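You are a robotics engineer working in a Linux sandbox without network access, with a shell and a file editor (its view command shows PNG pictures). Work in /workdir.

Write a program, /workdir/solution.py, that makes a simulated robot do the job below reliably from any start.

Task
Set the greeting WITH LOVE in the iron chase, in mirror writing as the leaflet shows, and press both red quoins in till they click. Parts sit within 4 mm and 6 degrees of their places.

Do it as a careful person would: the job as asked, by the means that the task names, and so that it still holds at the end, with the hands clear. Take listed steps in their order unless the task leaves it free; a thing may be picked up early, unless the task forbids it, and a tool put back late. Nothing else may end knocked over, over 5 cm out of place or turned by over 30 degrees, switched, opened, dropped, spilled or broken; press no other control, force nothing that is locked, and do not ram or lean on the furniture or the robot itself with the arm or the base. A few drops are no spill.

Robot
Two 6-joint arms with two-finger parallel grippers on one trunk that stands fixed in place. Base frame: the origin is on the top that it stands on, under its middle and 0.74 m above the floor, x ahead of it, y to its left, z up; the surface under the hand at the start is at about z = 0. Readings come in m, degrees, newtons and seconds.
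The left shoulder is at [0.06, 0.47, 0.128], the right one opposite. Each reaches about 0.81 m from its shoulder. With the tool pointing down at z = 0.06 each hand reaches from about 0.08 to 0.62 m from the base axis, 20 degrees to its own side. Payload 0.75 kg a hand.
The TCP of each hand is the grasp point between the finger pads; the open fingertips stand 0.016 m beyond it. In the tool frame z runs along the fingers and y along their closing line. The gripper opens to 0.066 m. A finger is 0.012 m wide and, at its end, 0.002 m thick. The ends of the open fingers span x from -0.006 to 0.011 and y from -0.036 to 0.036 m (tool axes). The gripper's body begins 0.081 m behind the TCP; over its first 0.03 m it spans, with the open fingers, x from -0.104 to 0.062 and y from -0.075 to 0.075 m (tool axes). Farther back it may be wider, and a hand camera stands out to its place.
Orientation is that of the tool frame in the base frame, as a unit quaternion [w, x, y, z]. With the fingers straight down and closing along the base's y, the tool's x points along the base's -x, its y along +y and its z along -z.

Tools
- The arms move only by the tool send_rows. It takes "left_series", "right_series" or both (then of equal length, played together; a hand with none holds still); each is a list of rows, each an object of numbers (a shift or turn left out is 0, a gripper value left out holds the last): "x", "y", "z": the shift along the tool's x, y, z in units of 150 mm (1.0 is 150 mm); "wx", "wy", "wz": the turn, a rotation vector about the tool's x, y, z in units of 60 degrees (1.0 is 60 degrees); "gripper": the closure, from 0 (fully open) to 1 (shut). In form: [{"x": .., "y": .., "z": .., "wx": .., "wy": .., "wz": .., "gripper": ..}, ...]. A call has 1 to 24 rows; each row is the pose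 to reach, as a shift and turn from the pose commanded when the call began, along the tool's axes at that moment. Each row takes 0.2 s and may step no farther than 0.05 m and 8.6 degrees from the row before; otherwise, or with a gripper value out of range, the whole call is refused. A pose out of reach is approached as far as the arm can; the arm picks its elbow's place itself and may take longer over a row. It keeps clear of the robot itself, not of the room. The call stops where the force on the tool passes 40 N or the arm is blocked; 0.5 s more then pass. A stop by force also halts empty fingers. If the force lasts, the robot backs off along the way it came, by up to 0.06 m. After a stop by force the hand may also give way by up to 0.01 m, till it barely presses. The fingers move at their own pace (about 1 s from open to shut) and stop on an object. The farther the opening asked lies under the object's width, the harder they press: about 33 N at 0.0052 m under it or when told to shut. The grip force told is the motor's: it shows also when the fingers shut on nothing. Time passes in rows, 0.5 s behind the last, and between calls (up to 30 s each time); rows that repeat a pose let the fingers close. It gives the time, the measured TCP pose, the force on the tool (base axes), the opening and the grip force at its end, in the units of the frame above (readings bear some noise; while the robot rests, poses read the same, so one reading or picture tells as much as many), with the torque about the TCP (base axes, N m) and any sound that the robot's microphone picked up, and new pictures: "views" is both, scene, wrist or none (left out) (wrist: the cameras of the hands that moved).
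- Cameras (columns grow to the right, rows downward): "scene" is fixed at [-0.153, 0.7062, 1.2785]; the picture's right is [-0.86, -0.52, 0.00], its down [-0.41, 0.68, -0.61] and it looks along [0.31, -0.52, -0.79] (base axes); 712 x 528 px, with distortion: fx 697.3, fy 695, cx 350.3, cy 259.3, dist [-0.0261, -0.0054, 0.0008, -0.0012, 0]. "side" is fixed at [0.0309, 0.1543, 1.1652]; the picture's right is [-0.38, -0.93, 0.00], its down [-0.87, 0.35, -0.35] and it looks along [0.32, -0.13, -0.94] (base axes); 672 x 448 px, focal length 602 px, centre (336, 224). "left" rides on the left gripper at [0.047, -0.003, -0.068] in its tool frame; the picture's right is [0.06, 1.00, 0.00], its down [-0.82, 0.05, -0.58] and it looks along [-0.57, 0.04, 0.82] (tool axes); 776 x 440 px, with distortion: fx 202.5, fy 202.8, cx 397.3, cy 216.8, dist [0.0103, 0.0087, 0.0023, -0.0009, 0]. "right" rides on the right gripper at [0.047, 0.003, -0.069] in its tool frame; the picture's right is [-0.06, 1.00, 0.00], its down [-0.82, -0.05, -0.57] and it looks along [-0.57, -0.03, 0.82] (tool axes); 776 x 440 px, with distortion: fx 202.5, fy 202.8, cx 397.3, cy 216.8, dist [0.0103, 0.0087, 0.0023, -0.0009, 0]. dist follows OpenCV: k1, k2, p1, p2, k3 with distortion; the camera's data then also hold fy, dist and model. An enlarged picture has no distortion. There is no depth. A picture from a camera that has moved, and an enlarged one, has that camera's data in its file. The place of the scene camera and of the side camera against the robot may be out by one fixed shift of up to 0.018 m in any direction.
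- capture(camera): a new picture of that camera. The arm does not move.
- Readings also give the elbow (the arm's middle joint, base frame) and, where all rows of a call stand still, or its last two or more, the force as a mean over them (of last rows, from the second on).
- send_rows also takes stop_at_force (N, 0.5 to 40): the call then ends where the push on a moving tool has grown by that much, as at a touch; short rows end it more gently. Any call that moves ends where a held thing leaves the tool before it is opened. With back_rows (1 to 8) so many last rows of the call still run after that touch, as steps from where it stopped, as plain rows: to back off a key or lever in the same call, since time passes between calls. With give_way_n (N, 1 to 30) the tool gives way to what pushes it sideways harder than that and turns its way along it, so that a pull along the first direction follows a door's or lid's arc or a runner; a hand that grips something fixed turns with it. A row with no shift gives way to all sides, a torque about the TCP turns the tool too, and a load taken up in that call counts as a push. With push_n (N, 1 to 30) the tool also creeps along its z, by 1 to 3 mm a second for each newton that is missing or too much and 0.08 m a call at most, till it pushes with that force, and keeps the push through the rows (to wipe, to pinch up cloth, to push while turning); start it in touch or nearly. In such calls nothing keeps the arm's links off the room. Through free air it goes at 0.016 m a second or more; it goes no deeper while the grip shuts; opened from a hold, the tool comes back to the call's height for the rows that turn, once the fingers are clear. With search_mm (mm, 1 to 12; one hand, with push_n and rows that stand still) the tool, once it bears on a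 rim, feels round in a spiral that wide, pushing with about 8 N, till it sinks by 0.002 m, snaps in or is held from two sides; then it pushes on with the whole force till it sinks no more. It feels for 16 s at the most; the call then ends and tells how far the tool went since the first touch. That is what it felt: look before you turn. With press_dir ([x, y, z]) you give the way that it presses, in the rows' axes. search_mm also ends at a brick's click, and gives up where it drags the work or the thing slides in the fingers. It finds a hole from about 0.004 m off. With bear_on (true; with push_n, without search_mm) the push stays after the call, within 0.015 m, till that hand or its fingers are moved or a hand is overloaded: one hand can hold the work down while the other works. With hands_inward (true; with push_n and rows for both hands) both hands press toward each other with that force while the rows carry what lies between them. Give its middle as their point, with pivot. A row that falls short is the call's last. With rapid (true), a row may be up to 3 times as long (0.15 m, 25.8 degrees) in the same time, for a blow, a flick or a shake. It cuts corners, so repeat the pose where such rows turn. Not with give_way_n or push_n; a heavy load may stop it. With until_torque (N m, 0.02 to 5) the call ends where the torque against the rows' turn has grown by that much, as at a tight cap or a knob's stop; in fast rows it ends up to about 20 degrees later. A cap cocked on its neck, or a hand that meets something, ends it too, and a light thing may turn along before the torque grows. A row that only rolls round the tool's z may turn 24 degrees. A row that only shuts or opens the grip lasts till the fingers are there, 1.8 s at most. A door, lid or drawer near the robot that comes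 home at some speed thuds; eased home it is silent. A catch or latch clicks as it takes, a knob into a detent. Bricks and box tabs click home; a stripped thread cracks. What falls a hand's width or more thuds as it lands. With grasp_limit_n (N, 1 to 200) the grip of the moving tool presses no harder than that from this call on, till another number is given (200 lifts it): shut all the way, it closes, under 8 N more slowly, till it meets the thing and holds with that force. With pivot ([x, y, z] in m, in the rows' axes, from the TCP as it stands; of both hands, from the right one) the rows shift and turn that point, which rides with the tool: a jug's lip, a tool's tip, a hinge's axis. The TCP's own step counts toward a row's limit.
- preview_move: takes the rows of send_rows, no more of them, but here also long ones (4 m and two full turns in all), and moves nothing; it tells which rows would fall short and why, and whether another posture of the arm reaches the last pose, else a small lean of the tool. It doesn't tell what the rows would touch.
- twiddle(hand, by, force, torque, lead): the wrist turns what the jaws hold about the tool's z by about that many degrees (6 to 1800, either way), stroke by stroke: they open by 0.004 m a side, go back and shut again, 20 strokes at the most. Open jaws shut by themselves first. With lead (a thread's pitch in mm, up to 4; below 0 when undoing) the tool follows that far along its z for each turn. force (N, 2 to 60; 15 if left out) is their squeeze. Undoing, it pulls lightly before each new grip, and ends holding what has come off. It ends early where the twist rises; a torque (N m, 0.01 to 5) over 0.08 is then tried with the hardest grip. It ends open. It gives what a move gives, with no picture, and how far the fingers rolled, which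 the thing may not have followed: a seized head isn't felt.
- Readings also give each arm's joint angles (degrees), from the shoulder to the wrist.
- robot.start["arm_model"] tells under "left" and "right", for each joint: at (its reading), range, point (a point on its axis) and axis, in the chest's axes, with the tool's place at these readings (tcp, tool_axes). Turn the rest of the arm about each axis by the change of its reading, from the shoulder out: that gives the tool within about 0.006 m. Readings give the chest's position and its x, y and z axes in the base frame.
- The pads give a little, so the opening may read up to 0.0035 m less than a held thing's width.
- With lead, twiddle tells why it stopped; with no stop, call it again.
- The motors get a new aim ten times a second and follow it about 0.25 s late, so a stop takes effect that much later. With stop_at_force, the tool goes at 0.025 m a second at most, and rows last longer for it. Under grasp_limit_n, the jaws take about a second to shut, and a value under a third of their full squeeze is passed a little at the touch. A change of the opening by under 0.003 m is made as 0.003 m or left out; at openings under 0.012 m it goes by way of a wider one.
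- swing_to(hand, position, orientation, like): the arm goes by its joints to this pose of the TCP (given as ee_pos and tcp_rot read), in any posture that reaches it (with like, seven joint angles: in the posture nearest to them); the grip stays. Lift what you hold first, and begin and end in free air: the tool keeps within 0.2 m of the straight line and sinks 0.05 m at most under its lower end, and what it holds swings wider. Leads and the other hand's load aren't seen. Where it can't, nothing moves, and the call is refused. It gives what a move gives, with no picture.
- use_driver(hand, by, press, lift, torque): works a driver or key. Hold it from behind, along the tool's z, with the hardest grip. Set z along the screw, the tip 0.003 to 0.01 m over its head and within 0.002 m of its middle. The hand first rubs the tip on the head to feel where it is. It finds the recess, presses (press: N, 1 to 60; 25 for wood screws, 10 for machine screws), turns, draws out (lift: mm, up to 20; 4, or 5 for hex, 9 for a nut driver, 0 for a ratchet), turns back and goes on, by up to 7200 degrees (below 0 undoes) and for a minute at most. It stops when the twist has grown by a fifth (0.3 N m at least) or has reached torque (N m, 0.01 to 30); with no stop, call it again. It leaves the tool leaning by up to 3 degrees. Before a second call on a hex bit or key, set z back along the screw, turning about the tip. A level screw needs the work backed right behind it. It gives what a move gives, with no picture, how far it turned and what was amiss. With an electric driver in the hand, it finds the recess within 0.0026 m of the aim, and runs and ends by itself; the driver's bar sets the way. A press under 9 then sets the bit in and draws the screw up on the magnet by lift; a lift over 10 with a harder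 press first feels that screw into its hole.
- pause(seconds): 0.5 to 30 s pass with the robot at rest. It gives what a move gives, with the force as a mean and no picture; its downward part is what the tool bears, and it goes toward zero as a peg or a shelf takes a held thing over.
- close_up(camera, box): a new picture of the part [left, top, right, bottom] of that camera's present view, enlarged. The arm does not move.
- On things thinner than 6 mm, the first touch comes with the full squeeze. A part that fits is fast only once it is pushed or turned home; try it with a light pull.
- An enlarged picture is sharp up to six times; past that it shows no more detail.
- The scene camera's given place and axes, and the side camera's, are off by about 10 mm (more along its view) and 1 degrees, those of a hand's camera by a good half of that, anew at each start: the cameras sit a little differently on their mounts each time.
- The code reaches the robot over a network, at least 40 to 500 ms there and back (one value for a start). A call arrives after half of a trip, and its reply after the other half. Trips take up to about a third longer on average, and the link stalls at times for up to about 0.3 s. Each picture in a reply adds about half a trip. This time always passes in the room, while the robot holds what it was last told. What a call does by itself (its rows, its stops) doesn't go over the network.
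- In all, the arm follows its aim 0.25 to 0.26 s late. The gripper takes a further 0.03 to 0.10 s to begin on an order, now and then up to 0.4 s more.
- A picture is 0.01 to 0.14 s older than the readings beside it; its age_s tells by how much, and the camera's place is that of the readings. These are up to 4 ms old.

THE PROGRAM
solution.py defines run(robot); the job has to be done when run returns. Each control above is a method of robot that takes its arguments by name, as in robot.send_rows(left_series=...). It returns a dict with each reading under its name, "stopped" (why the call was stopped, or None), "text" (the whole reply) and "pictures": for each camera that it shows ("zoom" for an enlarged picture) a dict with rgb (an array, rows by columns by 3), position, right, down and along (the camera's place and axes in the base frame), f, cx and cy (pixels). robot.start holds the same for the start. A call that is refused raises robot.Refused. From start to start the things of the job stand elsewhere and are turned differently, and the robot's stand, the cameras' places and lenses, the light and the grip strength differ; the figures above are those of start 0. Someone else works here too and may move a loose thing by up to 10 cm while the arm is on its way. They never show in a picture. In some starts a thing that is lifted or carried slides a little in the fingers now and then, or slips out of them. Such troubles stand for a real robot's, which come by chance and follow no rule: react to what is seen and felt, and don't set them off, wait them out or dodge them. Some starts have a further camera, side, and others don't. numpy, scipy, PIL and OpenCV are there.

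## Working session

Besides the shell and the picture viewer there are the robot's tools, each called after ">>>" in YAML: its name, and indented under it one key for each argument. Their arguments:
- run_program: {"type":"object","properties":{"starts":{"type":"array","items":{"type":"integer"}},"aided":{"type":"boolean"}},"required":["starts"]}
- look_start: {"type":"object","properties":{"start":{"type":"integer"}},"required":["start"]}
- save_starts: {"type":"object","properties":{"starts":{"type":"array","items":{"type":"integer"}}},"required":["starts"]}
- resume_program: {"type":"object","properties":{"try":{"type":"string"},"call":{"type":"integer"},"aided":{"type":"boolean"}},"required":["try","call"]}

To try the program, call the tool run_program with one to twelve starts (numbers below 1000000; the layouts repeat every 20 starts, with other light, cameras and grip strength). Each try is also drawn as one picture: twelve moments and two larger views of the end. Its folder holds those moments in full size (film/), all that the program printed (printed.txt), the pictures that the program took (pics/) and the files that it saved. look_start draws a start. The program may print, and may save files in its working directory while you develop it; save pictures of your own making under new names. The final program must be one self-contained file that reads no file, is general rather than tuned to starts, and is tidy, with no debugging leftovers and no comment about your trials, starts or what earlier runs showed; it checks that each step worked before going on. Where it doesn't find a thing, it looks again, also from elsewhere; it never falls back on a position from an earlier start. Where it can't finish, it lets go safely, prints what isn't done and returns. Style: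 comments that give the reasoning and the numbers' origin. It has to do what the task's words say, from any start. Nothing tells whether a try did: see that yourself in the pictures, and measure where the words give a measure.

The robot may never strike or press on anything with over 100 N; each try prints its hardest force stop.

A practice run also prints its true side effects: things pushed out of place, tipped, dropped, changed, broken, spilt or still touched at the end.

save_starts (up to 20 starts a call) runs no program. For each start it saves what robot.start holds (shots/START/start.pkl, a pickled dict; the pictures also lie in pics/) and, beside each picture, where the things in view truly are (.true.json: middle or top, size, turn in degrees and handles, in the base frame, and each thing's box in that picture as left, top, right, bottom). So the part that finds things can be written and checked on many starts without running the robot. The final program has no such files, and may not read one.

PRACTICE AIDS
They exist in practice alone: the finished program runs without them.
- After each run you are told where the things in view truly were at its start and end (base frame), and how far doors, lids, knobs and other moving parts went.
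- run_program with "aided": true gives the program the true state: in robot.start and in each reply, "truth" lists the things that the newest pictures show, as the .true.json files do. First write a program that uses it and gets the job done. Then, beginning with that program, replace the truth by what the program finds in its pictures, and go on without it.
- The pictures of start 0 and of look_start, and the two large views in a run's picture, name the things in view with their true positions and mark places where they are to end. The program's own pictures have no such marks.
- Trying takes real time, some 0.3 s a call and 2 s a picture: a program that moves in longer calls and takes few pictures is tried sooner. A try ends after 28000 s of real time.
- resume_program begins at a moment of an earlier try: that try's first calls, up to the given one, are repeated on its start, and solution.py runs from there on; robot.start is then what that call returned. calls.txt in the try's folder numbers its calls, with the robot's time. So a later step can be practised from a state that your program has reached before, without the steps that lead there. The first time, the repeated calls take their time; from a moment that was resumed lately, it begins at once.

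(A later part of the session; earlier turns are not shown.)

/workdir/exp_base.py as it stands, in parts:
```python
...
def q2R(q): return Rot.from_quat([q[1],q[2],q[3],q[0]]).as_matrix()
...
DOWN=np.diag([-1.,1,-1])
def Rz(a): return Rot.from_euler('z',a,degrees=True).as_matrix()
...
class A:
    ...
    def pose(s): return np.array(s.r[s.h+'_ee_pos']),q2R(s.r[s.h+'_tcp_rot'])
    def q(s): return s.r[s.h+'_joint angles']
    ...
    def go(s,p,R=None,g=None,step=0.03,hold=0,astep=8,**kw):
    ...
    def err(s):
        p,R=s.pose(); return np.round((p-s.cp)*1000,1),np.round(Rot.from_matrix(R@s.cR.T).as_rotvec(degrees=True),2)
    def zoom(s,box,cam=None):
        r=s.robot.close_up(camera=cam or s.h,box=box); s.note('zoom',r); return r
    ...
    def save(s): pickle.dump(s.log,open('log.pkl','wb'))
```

>>> run_program:
  starts: [16]

```text
start 16: the program ran to its end; ended at 62 s after 62 calls; force stops 0; side effects: none; picture: runs/004_start16/film.png
truly, at the start (base frame, m): iron chase middle [0.35, -0.217, 0.017], turned -90.0 degrees; wooden spacing bar middle [0.485, -0.217, 0.023], turned -90.0 degrees; letter o block middle [0.163, -0.001, 0.012], turned 25.0 degrees; letter t block middle [0.433, 0.044, 0.021], turned -66.0 degrees; heart block middle [0.498, 0.016, 0.021], turned 76.0 degrees; letter w block middle [0.366, 0.065, 0.021], turned -121.0 degrees; letter e block middle [0.253, -0.129, 0.021], turned 173.0 degrees; letter v block middle [0.422, -0.49, 0.021], turned -87.0 degrees; letter h block middle [0.192, -0.433, 0.018], turned 90.0 degrees; letter l block middle [0.335, -0.486, 0.021], turned 24.0 degrees; hexagon block middle [0.521, -0.367, 0.021], turned -52.0 degrees; letter i block middle [0.23, -0.32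, 0.021], turned -160.0 degrees; red spring quoin middle [0.397, -0.439, 0.019], turned -97.0 degrees; red spring quoin middle [0.515, -0.475, 0.019], turned 100.0 degrees; brown spacer strip middle [0.455, 0.387, 0.021], turned -90.0 degrees; teal back cover middle [0.35, 0.387, 0.037], turned -90.0 degrees
truly, at the end (base frame, m): iron chase middle [0.35, -0.217, 0.017], turned -90.0 degrees; wooden spacing bar middle [0.485, -0.217, 0.023], turned -90.0 degrees; letter o block middle [0.163, -0.001, 0.012], turned 25.0 degrees; letter t block middle [0.433, 0.044, 0.021], turned -66.0 degrees; heart block middle [0.498, 0.016, 0.021], turned 76.0 degrees; letter w block middle [0.366, 0.065, 0.021], turned -121.0 degrees; letter e block middle [0.253, -0.129, 0.021], turned 173.0 degrees; letter v block middle [0.422, -0.49, 0.021], turned -87.0 degrees; letter h block middle [0.192, -0.433, 0.018], turned 90.0 degrees; letter l block middle [0.335, -0.486, 0.021], turned 24.0 degrees; hexagon block middle [0.521, -0.367, 0.021], turned -52.0 degrees; letter i block middle [0.23, -0.32, 0.021], turned -160.0 degrees; red spring quoin middle [0.397, -0.439, 0.019], turned -97.0 degrees; red spring quoin middle [0.515, -0.475, 0.019], turned 100.0 degrees; green project board middle [0.38, -0.217, 0.009], turned -90.0 degrees; letter f block middle [0.344, -0.377, 0.021], turned -88.0 degrees
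array([-0.3,  1.3, -4.7]), array([-0.8 ,  0.46,  0.11])) [0.3497, -0.2157, 0.1493] [41.4, 7.2, 0.0, 96.2, -0.3, 77.6, 41.3] [4.3, 6.6, 1.4]
2 -1 (array([-0. ,  1.5, -3.7]), array([-0.69,  0.34,  0.11])) [0.35, -0.2155, 0.1493] [41.4, 7.2, 0.0, 96.2, -0.3, 77.4, 41.3] [3.1, 5.1, 0.7]
2 -1 (array([ 0.8,  1.3, -2.8]), array([-0.57,  0.23,  0.11])) [0.3508, -0.2157, 0.1492] [41.4, 7.1, 0.0, 96.2, -0.3, 77.2, 41.3] [5.4, 5.0, 2.6]
2 -1 (array([-0. ,  1. , -3.3]), array([-0.57,  0.34,  0.11])) [0.35, -0.216, 0.1477] [41.4, 7.1, 0.0, 96.5, -0.3, 77.0, 41.3] [4.9, 6.4, 1.5]
2 -1 (array([ 0.2,  1.1, -2.4]), array([-0.57,  0.23,  0.11])) [0.3502, -0.2159, 0.1476] [41.3, 7.1, 0.0, 96.5, -0.3, 76.9, 41.3] [4.6, 6.0, 1.7]
29.75525164604187
(array([0.8, 2. , 4. ]), array([-0.  , -0.32,  0.65])) [41.4, 10.7, 0.0, 104.6, -0.3, 64.4, 130.7]
time_s: 58.2
left_ee_pos: [0.3945, 0.4684, 0.2017]
left_tcp_rot: [-0.01, 0.001, 1.0, 0.003]
left_force: [-0.4, 0.5, 0.5]
left_mean force: [-0.14, 0.06, -0.13]
left_wrist_torque: [-0.05, 0.05, -0.03]
left_gripper_width: 0.066
left_grip_force: 0.2
left_joint angles: [0.4, -3.7, 0.0, 99.4, -0.3, 85.5, 0.3]
left_elbow: [0.1001, 0.4701, 0.4311]
right_ee_pos: [0.351, -0.2156, 0.0826]
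right_tcp_rot: [0.002, 0.704, 0.71, 0.002]
right_force: [-0.9, 0.5, 2.4]
right_mean force: [0.5, 1.12, 2.86]
right_wrist_torque: [-0.04, 0.04, 0.09]
right_gripper_width: 0.0
right_grip_force: 25.9
right_joint angles: [41.3, 10.8, 0.0, 104.7, -0.3, 64.2, 130.9]
right_elbow: [0.146, -0.3942, 0.412]
right joints allow a turn about the tool's z of: [40.0, -300.0]
chest position: [0.0001, 0.0, 0.128]
chest axes: [[1.0, 0.0, 0.0], [0.0, 1.0, 0.0], [0.0, 0.0, 1.0]]
{'stopped': None, 'text': 'every row is in reach', 'every row is in reach': '', 'pictures': {}}
time_s: 61.7
left_ee_pos: [0.3945, 0.4684, 0.2017]
left_tcp_rot: [-0.01, 0.001, 1.0, 0.003]
left_force: [0.1, 0.2, -0.2]
left_wrist_torque: [-0.01, 0.02, -0.02]
left_gripper_width: 0.066
left_grip_force: 0.1
left_joint angles: [0.4, -3.7, 0.0, 99.4, -0.3, 85.5, 0.3]
left_elbow: [0.1001, 0.4701, 0.4311]
right_ee_pos: [0.3463, -0.2186, 0.1356]
right_tcp_rot: [-0.015, 0.001, 1.0, -0.012]
right_force: [2.0, 2.5, -3.3]
right_wrist_torque: [-0.08, -0.01, -0.1]
right_gripper_width: 0.0
right_grip_force: 25.6
right_joint angles: [41.3, 7.9, 0.0, 98.0, 0.1, 76.4, 41.2]
right_elbow: [0.135, -0.4039, 0.4169]
chest position: [0.0001, 0.0, 0.128]
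chest axes: [[1.0, 0.0, 0.0], [0.0, 1.0, 0.0], [0.0, 0.0, 1.0]]
39.29116415977478
```

```bash
cd /workdir; sed -e 's/array//g; /^left_/d' runs/004_start16/printed.txt | head -130; ls runs/004_start16/pics
```

```text
time_s: 2.5
right_ee_pos: [0.3484, -0.2201, 0.1488]
right_tcp_rot: [-0.003, -0.003, 1.0, -0.006]
right_force: [-5.6, -6.5, -1.7]
right_wrist_torque: [0.02, 0.1, 0.07]
right_gripper_width: 0.066
right_grip_force: 0.1
right_joint angles: [41.0, 6.4, 0.0, 97.3, -0.2, 77.1, 40.7]
right_elbow: [0.13, -0.409, 0.4191]
right joints allow a turn about the tool's z of: [130.0, -210.0]
chest position: [0.0001, 0.0, 0.128]
chest axes: [[1.0, 0.0, 0.0], [0.0, 1.0, 0.0], [0.0, 0.0, 1.0]]
dict_keys(['stopped', 'text', 'time_s', 'left_ee_pos', 'left_tcp_rot', 'left_force', 'left_wrist_torque', 'left_gripper_width', 'left_grip_force', 'left_joint angles', 'left_elbow', 'right_ee_pos', 'right_tcp_rot', 'right_force', 'right_wrist_torque', 'right_gripper_width', 'right_grip_force', 'right_joint angles', 'right_elbow', "right joints allow a turn about the tool's z of", 'chest position', 'chest axes', 'pictures'])
(([-1.6, -3.1, -1.2]), ([-0.69,  0.34,  0.34])) 1.1953582763671875
time_s: 4.2
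right_ee_pos: [0.3493, -0.2195, 0.1486]
right_tcp_rot: [-0.003, -0.002, 1.0, -0.005]
right_force: [-5.8, -5.9, -2.7]
right_mean force: [-5.85, -6.44, -2.11]
right_wrist_torque: [0.05, 0.08, 0.08]
right_gripper_width: 0.066
right_grip_force: 0.1
right_joint angles: [41.0, 6.6, 0.0, 97.1, -0.2, 77.0, 40.8]
right_elbow: [0.131, -0.4091, 0.4191]
chest position: [0.0001, 0.0, 0.128]
chest axes: [[1.0, 0.0, 0.0], [0.0, 1.0, 0.0], [0.0, 0.0, 1.0]]
(([-0.7, -2.5, -1.4]), ([-0.57,  0.34,  0.23]))
taken
dict_keys(['stopped', 'text', 'taken', 'pictures'])
1.95 times; it has an f, cx and cy of its own
dict_keys(['stopped', 'text', '1.95 times; it has an f, cx and cy of its own', 'pictures'])
0 1 (([-1.5, -2.2, -1.3]), ([-0.57,  0.34,  0.23])) [0.3495, -0.2192, 0.1487] [41.0, 6.6, 0.0, 97.0, -0.2, 77.0, 40.8] [-6.4, -6.2, -2.1]
0 1 (([-1.8, -1.4, -1.9]), ([-0.57,  0.34,  0.23])) [0.3502, -0.2184, 0.1481] [41.0, 6.8, 0.0, 96.8, -0.2, 77.0, 40.8] [-6.8, -7.0, -2.0]
0 1 (([-2.6, -1.3, -1.9]), ([-0.57,  0.34,  0.23])) [0.3504, -0.2183, 0.1481] [41.0, 6.9, 0.0, 96.8, -0.2, 77.0, 40.8] [-5.8, -4.2, -2.0]
0 1 (([-2.8, -0.7, -2.2]), ([-0.57,  0.34,  0.23])) [0.3512, -0.2177, 0.1478] [41.0, 7.1, 0.0, 96.6, -0.2, 77.0, 40.8] [-7.4, -5.8, -1.7]
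0 1 (([-2.9, -0.3, -1.6]), ([-0.57,  0.34,  0.23])) [0.3521, -0.2173, 0.1484] [41.0, 7.2, 0.0, 96.3, -0.2, 77.1, 40.8] [-8.0, -5.5, -3.1]
0 1 (([-3.7, -0.2, -1.8]), ([-0.57,  0.34,  0.34])) [0.3523, -0.2172, 0.1482] [41.0, 7.3, 0.0, 96.3, -0.2, 77.1, 40.7] [-7.6, -4.1, -2.7]
0 1 (([-3. ,  0.1, -1.1]), ([-0.57,  0.23,  0.34])) [0.354, -0.2169, 0.1489] [40.8, 7.4, 0.0, 95.9, -0.2, 77.2, 40.5] [-7.9, -5.2, -3.0]
0 1 (([-3.8,  0.2, -1.4]), ([-0.57,  0.34,  0.34])) [0.3542, -0.2168, 0.1486] [40.8, 7.5, 0.0, 95.9, -0.2, 77.2, 40.5] [-7.6, -5.9, -2.4]
0 -1 (([-2.7,  0.3, -1.3]), ([-0.57,  0.23,  0.34])) [0.3543, -0.2167, 0.1487] [40.8, 7.5, 0.0, 95.8, -0.2, 77.2, 40.5] [-7.3, -3.9, -2.6]
0 -1 (([-1.5,  0.3, -1.2]), ([-0.57,  0.23,  0.34])) [0.3545, -0.2167, 0.1488] [40.8, 7.5, 0.0, 95.8, -0.2, 77.2, 40.5] [-2.3, -1.0, -0.7]
0 -1 (([-0.5, -0. , -1.2]), ([-0.46,  0.23,  0.34])) [0.3545, -0.217, 0.1488] [40.8, 7.5, 0.0, 95.8, -0.3, 77.2, 40.5] [0.5, 0.7, 1.2]
0 -1 (([ 0.5, -0. , -1.3]), ([-0.46,  0.23,  0.34])) [0.3545, -0.217, 0.1487] [40.8, 7.5, 0.0, 95.8, -0.3, 77.2, 40.5] [0.8, 1.8, 1.2]
0 -1 (([ 1.6,  0.1, -1.3]), ([-0.46,  0.23,  0.34])) [0.3546, -0.2169, 0.1487] [40.8, 7.5, 0.0, 95.8, -0.3, 77.1, 40.5] [4.2, 3.5, 1.9]
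0 -1 (([ 2.3, -0.4, -2.2]), ([-0.57,  0.23,  0.34])) [0.3543, -0.2174, 0.1478] [40.8, 7.5, 0.0, 96.0, -0.3, 77.1, 40.5] [5.7, 4.7, 2.2]
0 -1 (([ 3. , -0.6, -2.6]), ([-0.57,  0.34,  0.34])) [0.354, -0.2176, 0.1474] [40.8, 7.5, 0.0, 96.1, -0.3, 77.1, 40.5] [6.0, 4.6, 1.5]
0 -1 (([ 3.4, -0.8, -3.3]), ([-0.69,  0.46,  0.23])) [0.3534, -0.2178, 0.1467] [40.8, 7.5, 0.0, 96.2, -0.3, 77.0, 40.6] [7.2, 5.1, 1.4]
1 1 (([ 3.3, -1.8, -3.3]), ([-0.69,  0.46,  0.23])) [0.3533, -0.2178, 0.1467] [40.8, 7.5, 0.0, 96.3, -0.3, 77.0, 40.6] [7.0, 5.4, 1.2]
1 1 (([ 2.7, -2. , -3.4]), ([-0.69,  0.46,  0.11])) [0.3527, -0.217, 0.1466] [41.0, 7.5, 0.0, 96.3, -0.3, 77.0, 40.9] [2.0, 1.1, -0.8]
1 1 (([ 2.4, -2.7, -3.3]), ([-0.69,  0.46,  0.11])) [0.3524, -0.2167, 0.1467] [41.1, 7.5, 0.0, 96.3, -0.3, 77.0, 41.0] [2.3, -0.4, -0.5]
1 1 (([ 1.7, -3.2, -3.5]), ([-0.69,  0.46, -0.  ])) [0.3517, -0.2162, 0.1465] [41.2, 7.5, 0.0, 96.3, -0.3, 77.0, 41.2] [0.7, -1.9, -0.4]
1 1 (([ 1.5, -3.8, -3.4]), ([-0.69,  0.34, -0.  ])) [0.3515, -0.2158, 0.1466] [41.2, 7.4, 0.0, 96.3, -0.3, 77.0, 41.3] [0.3, -0.6, -0.7]
1 1 (([ 0.7, -3.8, -2.9]), ([-0.69,  0.34, -0.  ])) [0.3507, -0.2148, 0.1471] [41.5, 7.4, 0.0, 96.3, -0.3, 77.0, 41.5] [-3.4, -4.2, -2.9]
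1 1 (([ 0.7, -4.7, -2.8]), ([-0.69,  0.34, -0.  ])) [0.3507, -0.2147, 0.1472] [41.5, 7.4, 0.0, 96.3, -0.3, 77.0, 41.5] [-2.2, -4.3, -2.5]
1 1 (([ 0.2, -4.9, -2.9]), ([-0.57,  0.34, -0.  ])) [0.3502, -0.2139, 0.1471] [41.5, 7.5, 0.0, 96.2, -0.3, 77.0, 41.6] [-5.9, -6.3, -1.8]
1 -1 (([ 0.3, -3.8, -2.8]), ([-0.57,  0.34, -0.  ])) [0.3503, -0.2138, 0.1472] [41.6, 7.5, 0.0, 96.2, -0.3, 77.0, 41.6] [-3.6, -5.5, -1.2]
1 -1 (([ 0.4, -2.7, -2.7]), ([-0.57,  0.34, -0.  ])) [0.3504, -0.2137, 0.1473] [41.6, 7.5, 0.0, 96.2, -0.3, 77.0, 41.6] [-3.0, -3.1, -2.1]
1 -1 (([ 0.4, -1.6, -2.6]), ([-0.57,  0.34, -0.  ])) [0.3504, -0.2136, 0.1474] [41.6, 7.5, 0.0, 96.2, -0.3, 77.0, 41.6] [-0.6, -2.2, -0.7]
1 -1 (([ 0.4, -0.6, -2.6]), ([-0.57,  0.34, -0.  ])) [0.3504, -0.2136, 0.1474] [41.6, 7.5, 0.0, 96.1, -0.3, 77.0, 41.6] [1.7, 1.6, 1.2]
1 -1 (([ 0.4,  0.4, -2.6]), ([-0.57,  0.34, -0.  ])) [0.3504, -0.2136, 0.1474] [41.6, 7.5, 0.0, 96.2, -0.3, 77.0, 41.6] [1.2, 2.4, 1.2]
1 -1 (([ 0.5,  1.4, -2.7]), ([-0.57,  0.23,  0.11])) [0.3505, -0.2136, 0.1473] [41.6, 7.5, 0.0, 96.2, -0.3, 77.0, 41.5] [5.0, 5.2, 1.2]
1 -1 (([ 0.1,  1.8, -3.4]), ([-0.69,  0.34,  0.11])) [0.3501, -0.2142, 0.1466] [41.6, 7.5, 0.0, 96.4, -0.3, 76.9, 41.5] [4.6, 6.5, 1.1]
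1 -1 (([-0. ,  2.4, -4.3]), ([-0.69,  0.34,  0.23])) [0.35, -0.2146, 0.1457] [41.5, 7.4, 0.0, 96.5, -0.3, 76.9, 41.4] [6.8, 6.9, 1.3]
2 1 (([-0.2,  2.1, -5.3]), ([-0.8 ,  0.46,  0.11])) [0.3498, -0.2149, 0.1457] [41.5, 7.4, 0.0, 96.6, -0.3, 76.9, 41.3] [5.8, 5.8, -1.5]
2 1 (([-0.6,  1.4, -6.5]), ([-0.92,  0.57,  0.11])) [0.3494, -0.2156, 0.1455] [41.5, 7.4, 0.0, 96.6, -0.3, 77.1, 41.3] [4.4, 4.1, -0.8]
2 1 (([-1.1,  0.9, -7.3]), ([-1.03,  0.69,  0.11])) [0.3489, -0.2161, 0.1457] [41.5, 7.4, 0.0, 96.6, -0.3, 77.3, 41.3] [2.8, 3.3, -2.5]
2 1 (([-1.8,  0.3, -7.9]), ([-1.15,  0.92,  0.11])) [0.3482, -0.2167, 0.1461] [41.5, 7.4, 0.0, 96.5, -0.3, 77.5, 41.3] [1.2, 2.1, -4.6]
2 1 (([-1.7,  0.3, -8.6]), ([-1.15,  0.8 ,  0.11])) [0.3483, -0.2167, 0.1464] [41.4, 7.3, 0.0, 96.5, -0.3, 77.5, 41.3] [1.9, 2.1, -3.6]
2 1 (([-2.1, -0.2, -9.4]), ([-1.26,  1.03,  0.11])) [0.3479, -0.2172, 0.1466] [41.4, 7.3, 0.0, 96.5, -0.3, 77.8, 41.3] [0.7, 1.6, -3.8]
2 1 (([-2.4, -0.7, -9.6]), ([-1.26,  1.15,  0.11])) [0.3476, -0.2177, 0.1474] [41.4, 7.3, 0.0, 96.4, -0.3, 78.1, 41.3] [-0.7, 1.0, -5.5]
2 1 (([-2. , -0.3, -9.5]), ([-1.26,  1.03,  0.11])) [0.348, -0.2173, 0.1485] [41.4, 7.3, 0.0, 96.2, -0.3, 78.2, 41.3] [-1.1, 0.4, -4.9]
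2 -1 (([-1.9, -0.3, -8.1]), ([-1.26,  1.03,  0.11])) [0.3481, -0.2173, 0.1489] [41.4, 7.2, 0.0, 96.2, -0.3, 78.2, 41.3] [1.5, 3.0, -2.8]
2 -1 (([-1.2,  0.4, -6.6]), ([-1.15,  0.8 ,  0.11])) [0.3488, -0.2166, 0.1494] [41.4, 7.2, 0.0, 96.2, -0.3, 77.9, 41.3] [1.9, 2.9, -1.9]
2 -1 (([-0.7,  0.8, -5.5]), ([-0.92,  0.57,  0.11])) [0.3493, -0.2162, 0.1495] [41.4, 7.2, 0.0, 96.2, -0.3, 77.8, 41.3] [2.6, 3.8, -0.5]
2 -1 (([-0.3,  1.3, -4.7]), ([-0.8 ,  0.46,  0.11])) [0.3497, -0.2157, 0.1493] [41.4, 7.2, 0.0, 96.2, -0.3, 77.6, 41.3] [4.3, 6.6, 1.4]
2 -1 (([-0. ,  1.5, -3.7]), ([-0.69,  0.34,  0.11])) [0.35, -0.2155, 0.1493] [41.4, 7.2, 0.0, 96.2, -0.3, 77.4, 41.3] [3.1, 5.1, 0.7]
2 -1 (([ 0.8,  1.3, -2.8]), ([-0.57,  0.23,  0.11])) [0.3508, -0.2157, 0.1492] [41.4, 7.1, 0.0, 96.2, -0.3, 77.2, 41.3] [5.4, 5.0, 2.6]
2 -1 (([-0. ,  1. , -3.3]), ([-0.57,  0.34,  0.11])) [0.35, -0.216, 0.1477] [41.4, 7.1, 0.0, 96.5, -0.3, 77.0, 41.3] [4.9, 6.4, 1.5]
2 -1 (([ 0.2,  1.1, -2.4]), ([-0.57,  0.23,  0.11])) [0.3502, -0.2159, 0.1476] [41.3, 7.1, 0.0, 96.5, -0.3, 76.9, 41.3] [4.6, 6.0, 1.7]
29.75525164604187
(([0.8, 2. , 4. ]), ([-0.  , -0.32,  0.65])) [41.4, 10.7, 0.0, 104.6, -0.3, 64.4, 130.7]
time_s: 58.2
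right_ee_pos: [0.351, -0.2156, 0.0826]
right_tcp_rot: [0.002, 0.704, 0.71, 0.002]
right_force: [-0.9, 0.5, 2.4]
right_mean force: [0.5, 1.12, 2.86]
right_wrist_torque: [-0.04, 0.04, 0.09]
right_gripper_width: 0.0
right_grip_force: 25.9
right_joint angles: [41.3, 10.8, 0.0, 104.7, -0.3, 64.2, 130.9]
right_elbow: [0.146, -0.3942, 0.412]
right joints allow a turn about the tool's z of: [40.0, -300.0]
chest position: [0.0001, 0.0, 0.128]
chest axes: [[1.0, 0.0, 0.0], [0.0, 1.0, 0.0], [0.0, 0.0, 1.0]]
{'stopped': None, 'text': 'every row is in reach', 'every row is in reach': '', 'pictures': {}}
time_s: 61.7
right_ee_pos: [0.3463, -0.2186, 0.1356]
right_tcp_rot: [-0.015, 0.001, 1.0, -0.012]
right_force: [2.0, 2.5, -3.3]
right_wrist_torque: [-0.08, -0.01, -0.1]
right_gripper_width: 0.0
right_grip_force: 25.6
right_joint angles: [41.3, 7.9, 0.0, 98.0, 0.1, 76.4, 41.2]
right_elbow: [0.135, -0.4039, 0.4169]
chest position: [0.0001, 0.0, 0.128]
chest axes: [[1.0, 0.0, 0.0], [0.0, 1.0, 0.0], [0.0, 0.0, 1.0]]
39.29116415977478
000_left.json
000_left.png
000_right.json
000_right.png
000_scene.json
000_scene.png
000_side.json
000_side.png
003_right.json
003_right.png
004_zoom.json
004_zoom.png
063_right.json
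063_right.png
064_zoom.json
064_zoom.png
065_scene.json
065_scene.png
067_right.json
067_right.png
068_zoom.json
068_zoom.png
069_zoom.json
069_zoom.png
```

```bash
cd /workdir; python3 -c "
import cv2,numpy as np,glob
d='runs/004_start16/pics/'
ims=[cv2.imread(d+n+'.png') for n in ('003_right','004_zoom','063_right','064_zoom','067_right','068_zoom')]
print([i.shape for i in ims])
ims=[cv2.resize(i,(776,440)) for i in ims]
cv2.imwrite(f'tmp/a.png',np.vstack([np.hstack(ims[:2]),np.hstack(ims[2:4]),np.hstack(ims[4:])]))
"; cat runs/004_start16/pics/0{63,64,68}*.json
```

```text
[(440, 776, 3), (443, 776, 3), (440, 776, 3), (443, 776, 3), (440, 776, 3), (443, 776, 3)]
{"position": [0.3516, -0.1678, 0.1515], "right": [0.9987, -0.0499, 0.0058], "down": [-0.0443, -0.817, 0.575], "along": [-0.0239, -0.5746, -0.8181], "f": 202.5, "cx": 397.3, "cy": 216.8, "fy": 202.8, "dist": [0.0103, 0.0087, 0.0023, -0.0009, 0], "model": "radial", "age_s": 0.097}{"position": [0.3516, -0.1678, 0.1512], "right": [0.9987, -0.05, 0.0055], "down": [-0.0441, -0.8168, 0.5752], "along": [-0.0242, -0.5748, -0.8179], "f": 395.7, "cx": 382.0, "cy": 416.7, "age_s": 0.077}{"position": [0.3516, -0.1682, 0.1501], "right": [0.9987, -0.0509, 0.0056], "down": [-0.045, -0.8169, 0.5751], "along": [-0.0247, -0.5746, -0.8181], "f": 690.9, "cx": 378.3, "cy": 397.5, "age_s": 0.108}
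```

View /workdir/tmp/a.png

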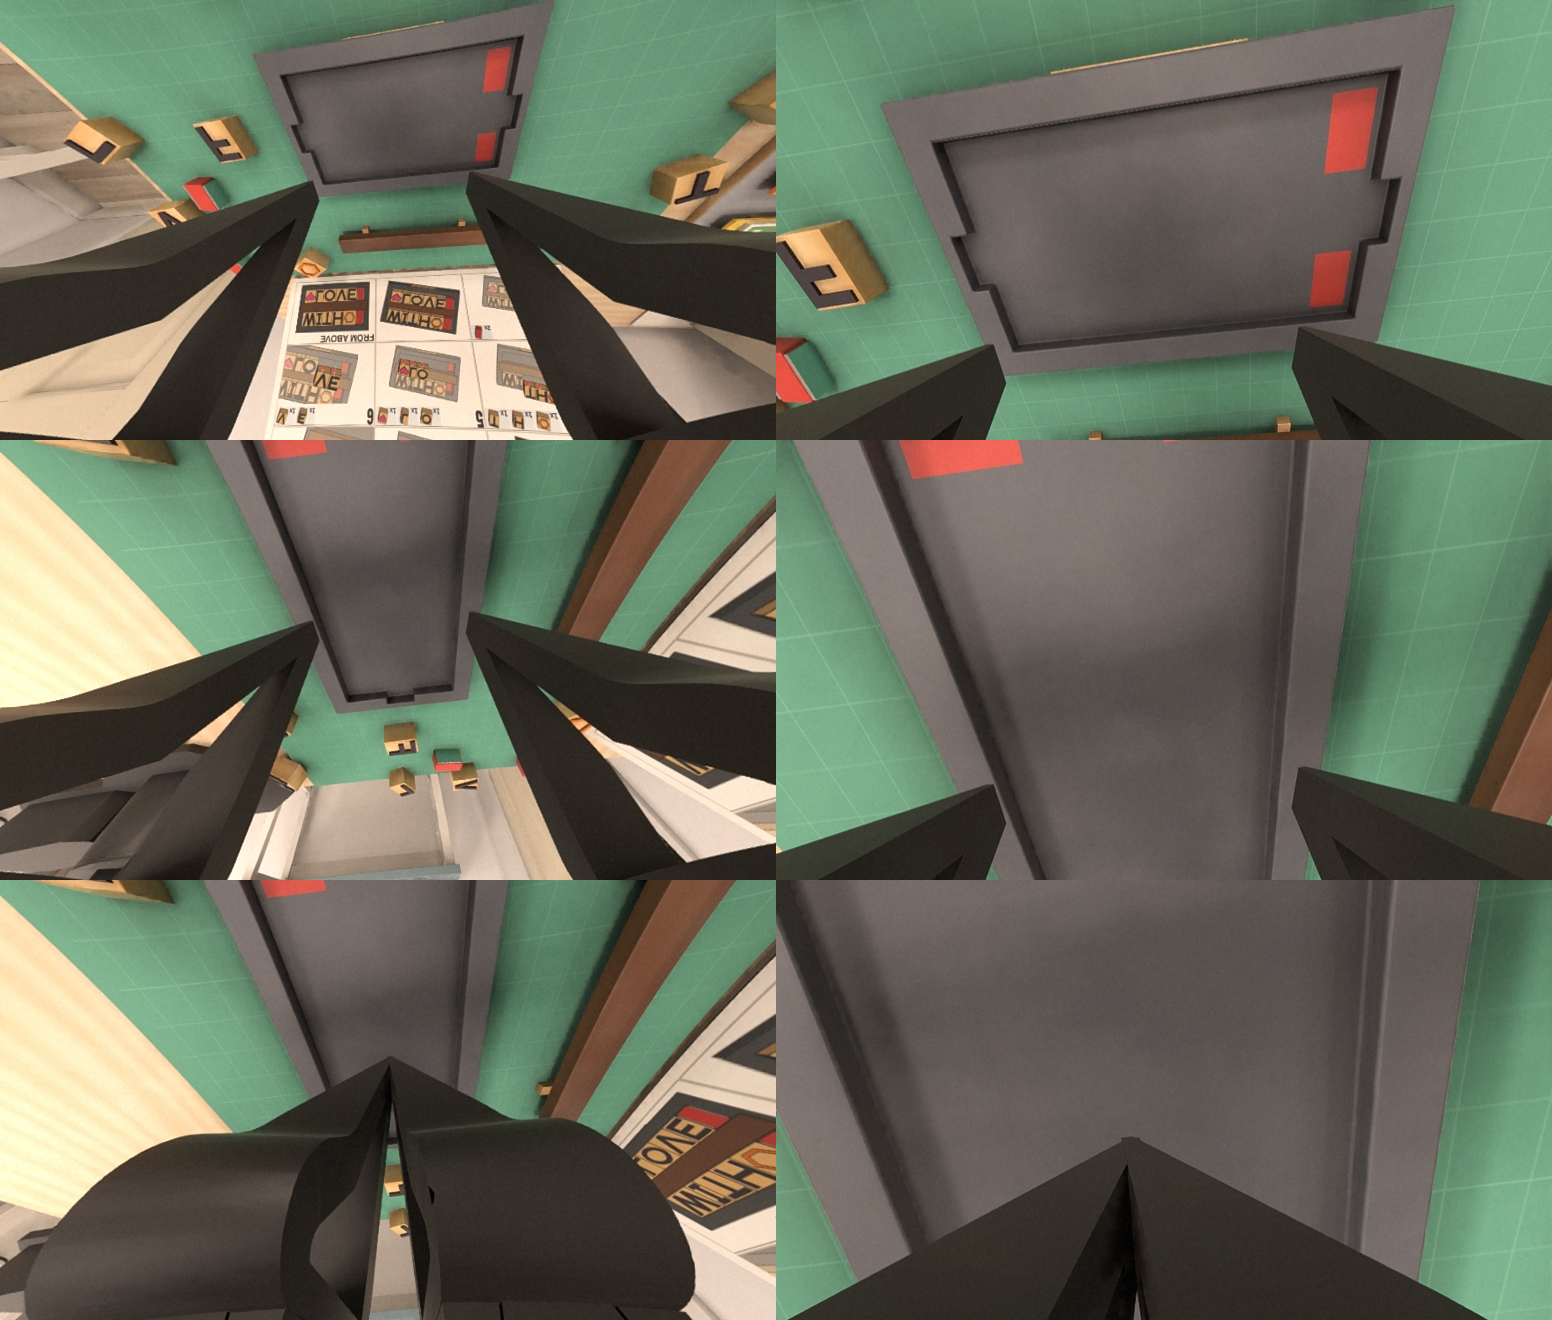

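View /workdir/runs/004_start16/pics/069_zoom.png

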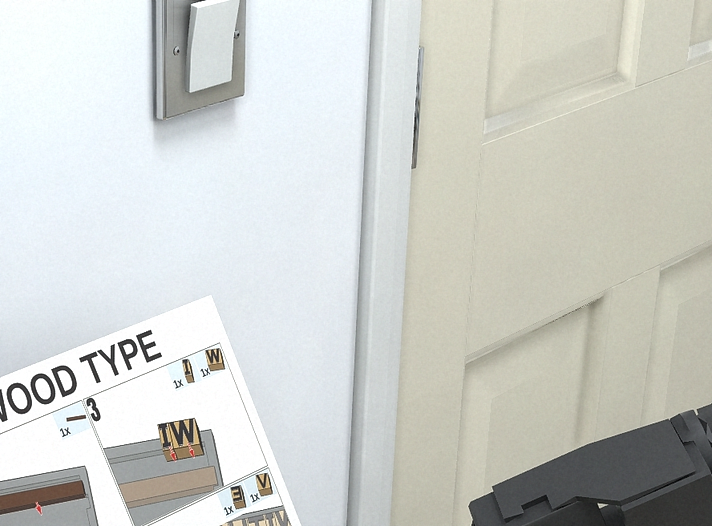

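```bash
cd /workdir; cat >> exp_base.py <<'EOF'
def project(p,X):
    d=np.atleast_2d(X)-p['position']
    z=d@p['along']; return np.c_[p['cx']+p['f']*(d@p['right'])/z,p['cy']+p['f']*(d@p['down'])/z]
def campose(a):
    p,R=a.pose(); s=a.robot.start; c=s['pictures'][a.h]; R0=q2R(s[a.h+'_tcp_rot']); p0=np.array(s[a.h+'_ee_pos'])
    o=dict(c); o['position']=p+R@R0.T@(c['position']-p0)
    for k in ('right','down','along'): o[k]=R@R0.T@c[k]
    return o
def boxfor(cam,X,m,W=776,H=440):
    u=project(cam,X); lo=np.maximum(u.min(0)-m,0); hi=np.minimum(u.max(0)+m,[W,H])
    return [int(lo[0]),int(lo[1]),int(hi[0]),int(hi[1])]
EOF
cat exp_base.py > solution.py; cat >> solution.py <<'EOF'
def run(robot):
    a=A(robot)
    T={t['name']:t for t in robot.start['truth']}
    c=np.array(T['iron chase']['centre'])
    X=np.array([c+Rz(T['iron chase']['yaw'])@[sx*.101,sy*.06,0] for sx in (-1,1) for sy in (-1,1)])
    rng=np.random.default_rng(1)
    for i,yaw in enumerate([0,-30,-60,-90,-110,-90,-45,0,45,90,130,170,190,150,100,60,30,0,20,40,60,80,40,10]):
        h=rng.uniform(.11,.2) if i<18 else rng.uniform(.2,.3)
        R=Rz(yaw)@DOWN
        tilt=Rot.from_rotvec(np.r_[rng.normal(0,7,2),0],degrees=True).as_matrix()
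        R=tilt@R
        p=c-R@[0.01+.1*h,0,h]+np.r_[rng.normal(0,.015,2),0]
        a.go(p,R,hold=2)
        a.zoom(boxfor(campose(a),X,25))
        print(i,a.q(),a.err())
    a.go([0.3,-0.45,.25],DOWN)
    for cam,W,H in (('side',672,448),('scene',712,528)):
        a.zoom(boxfor(robot.start['pictures'][cam],X,10,W,H),cam)
    a.save()
EOF
```

```text
(no output)
```

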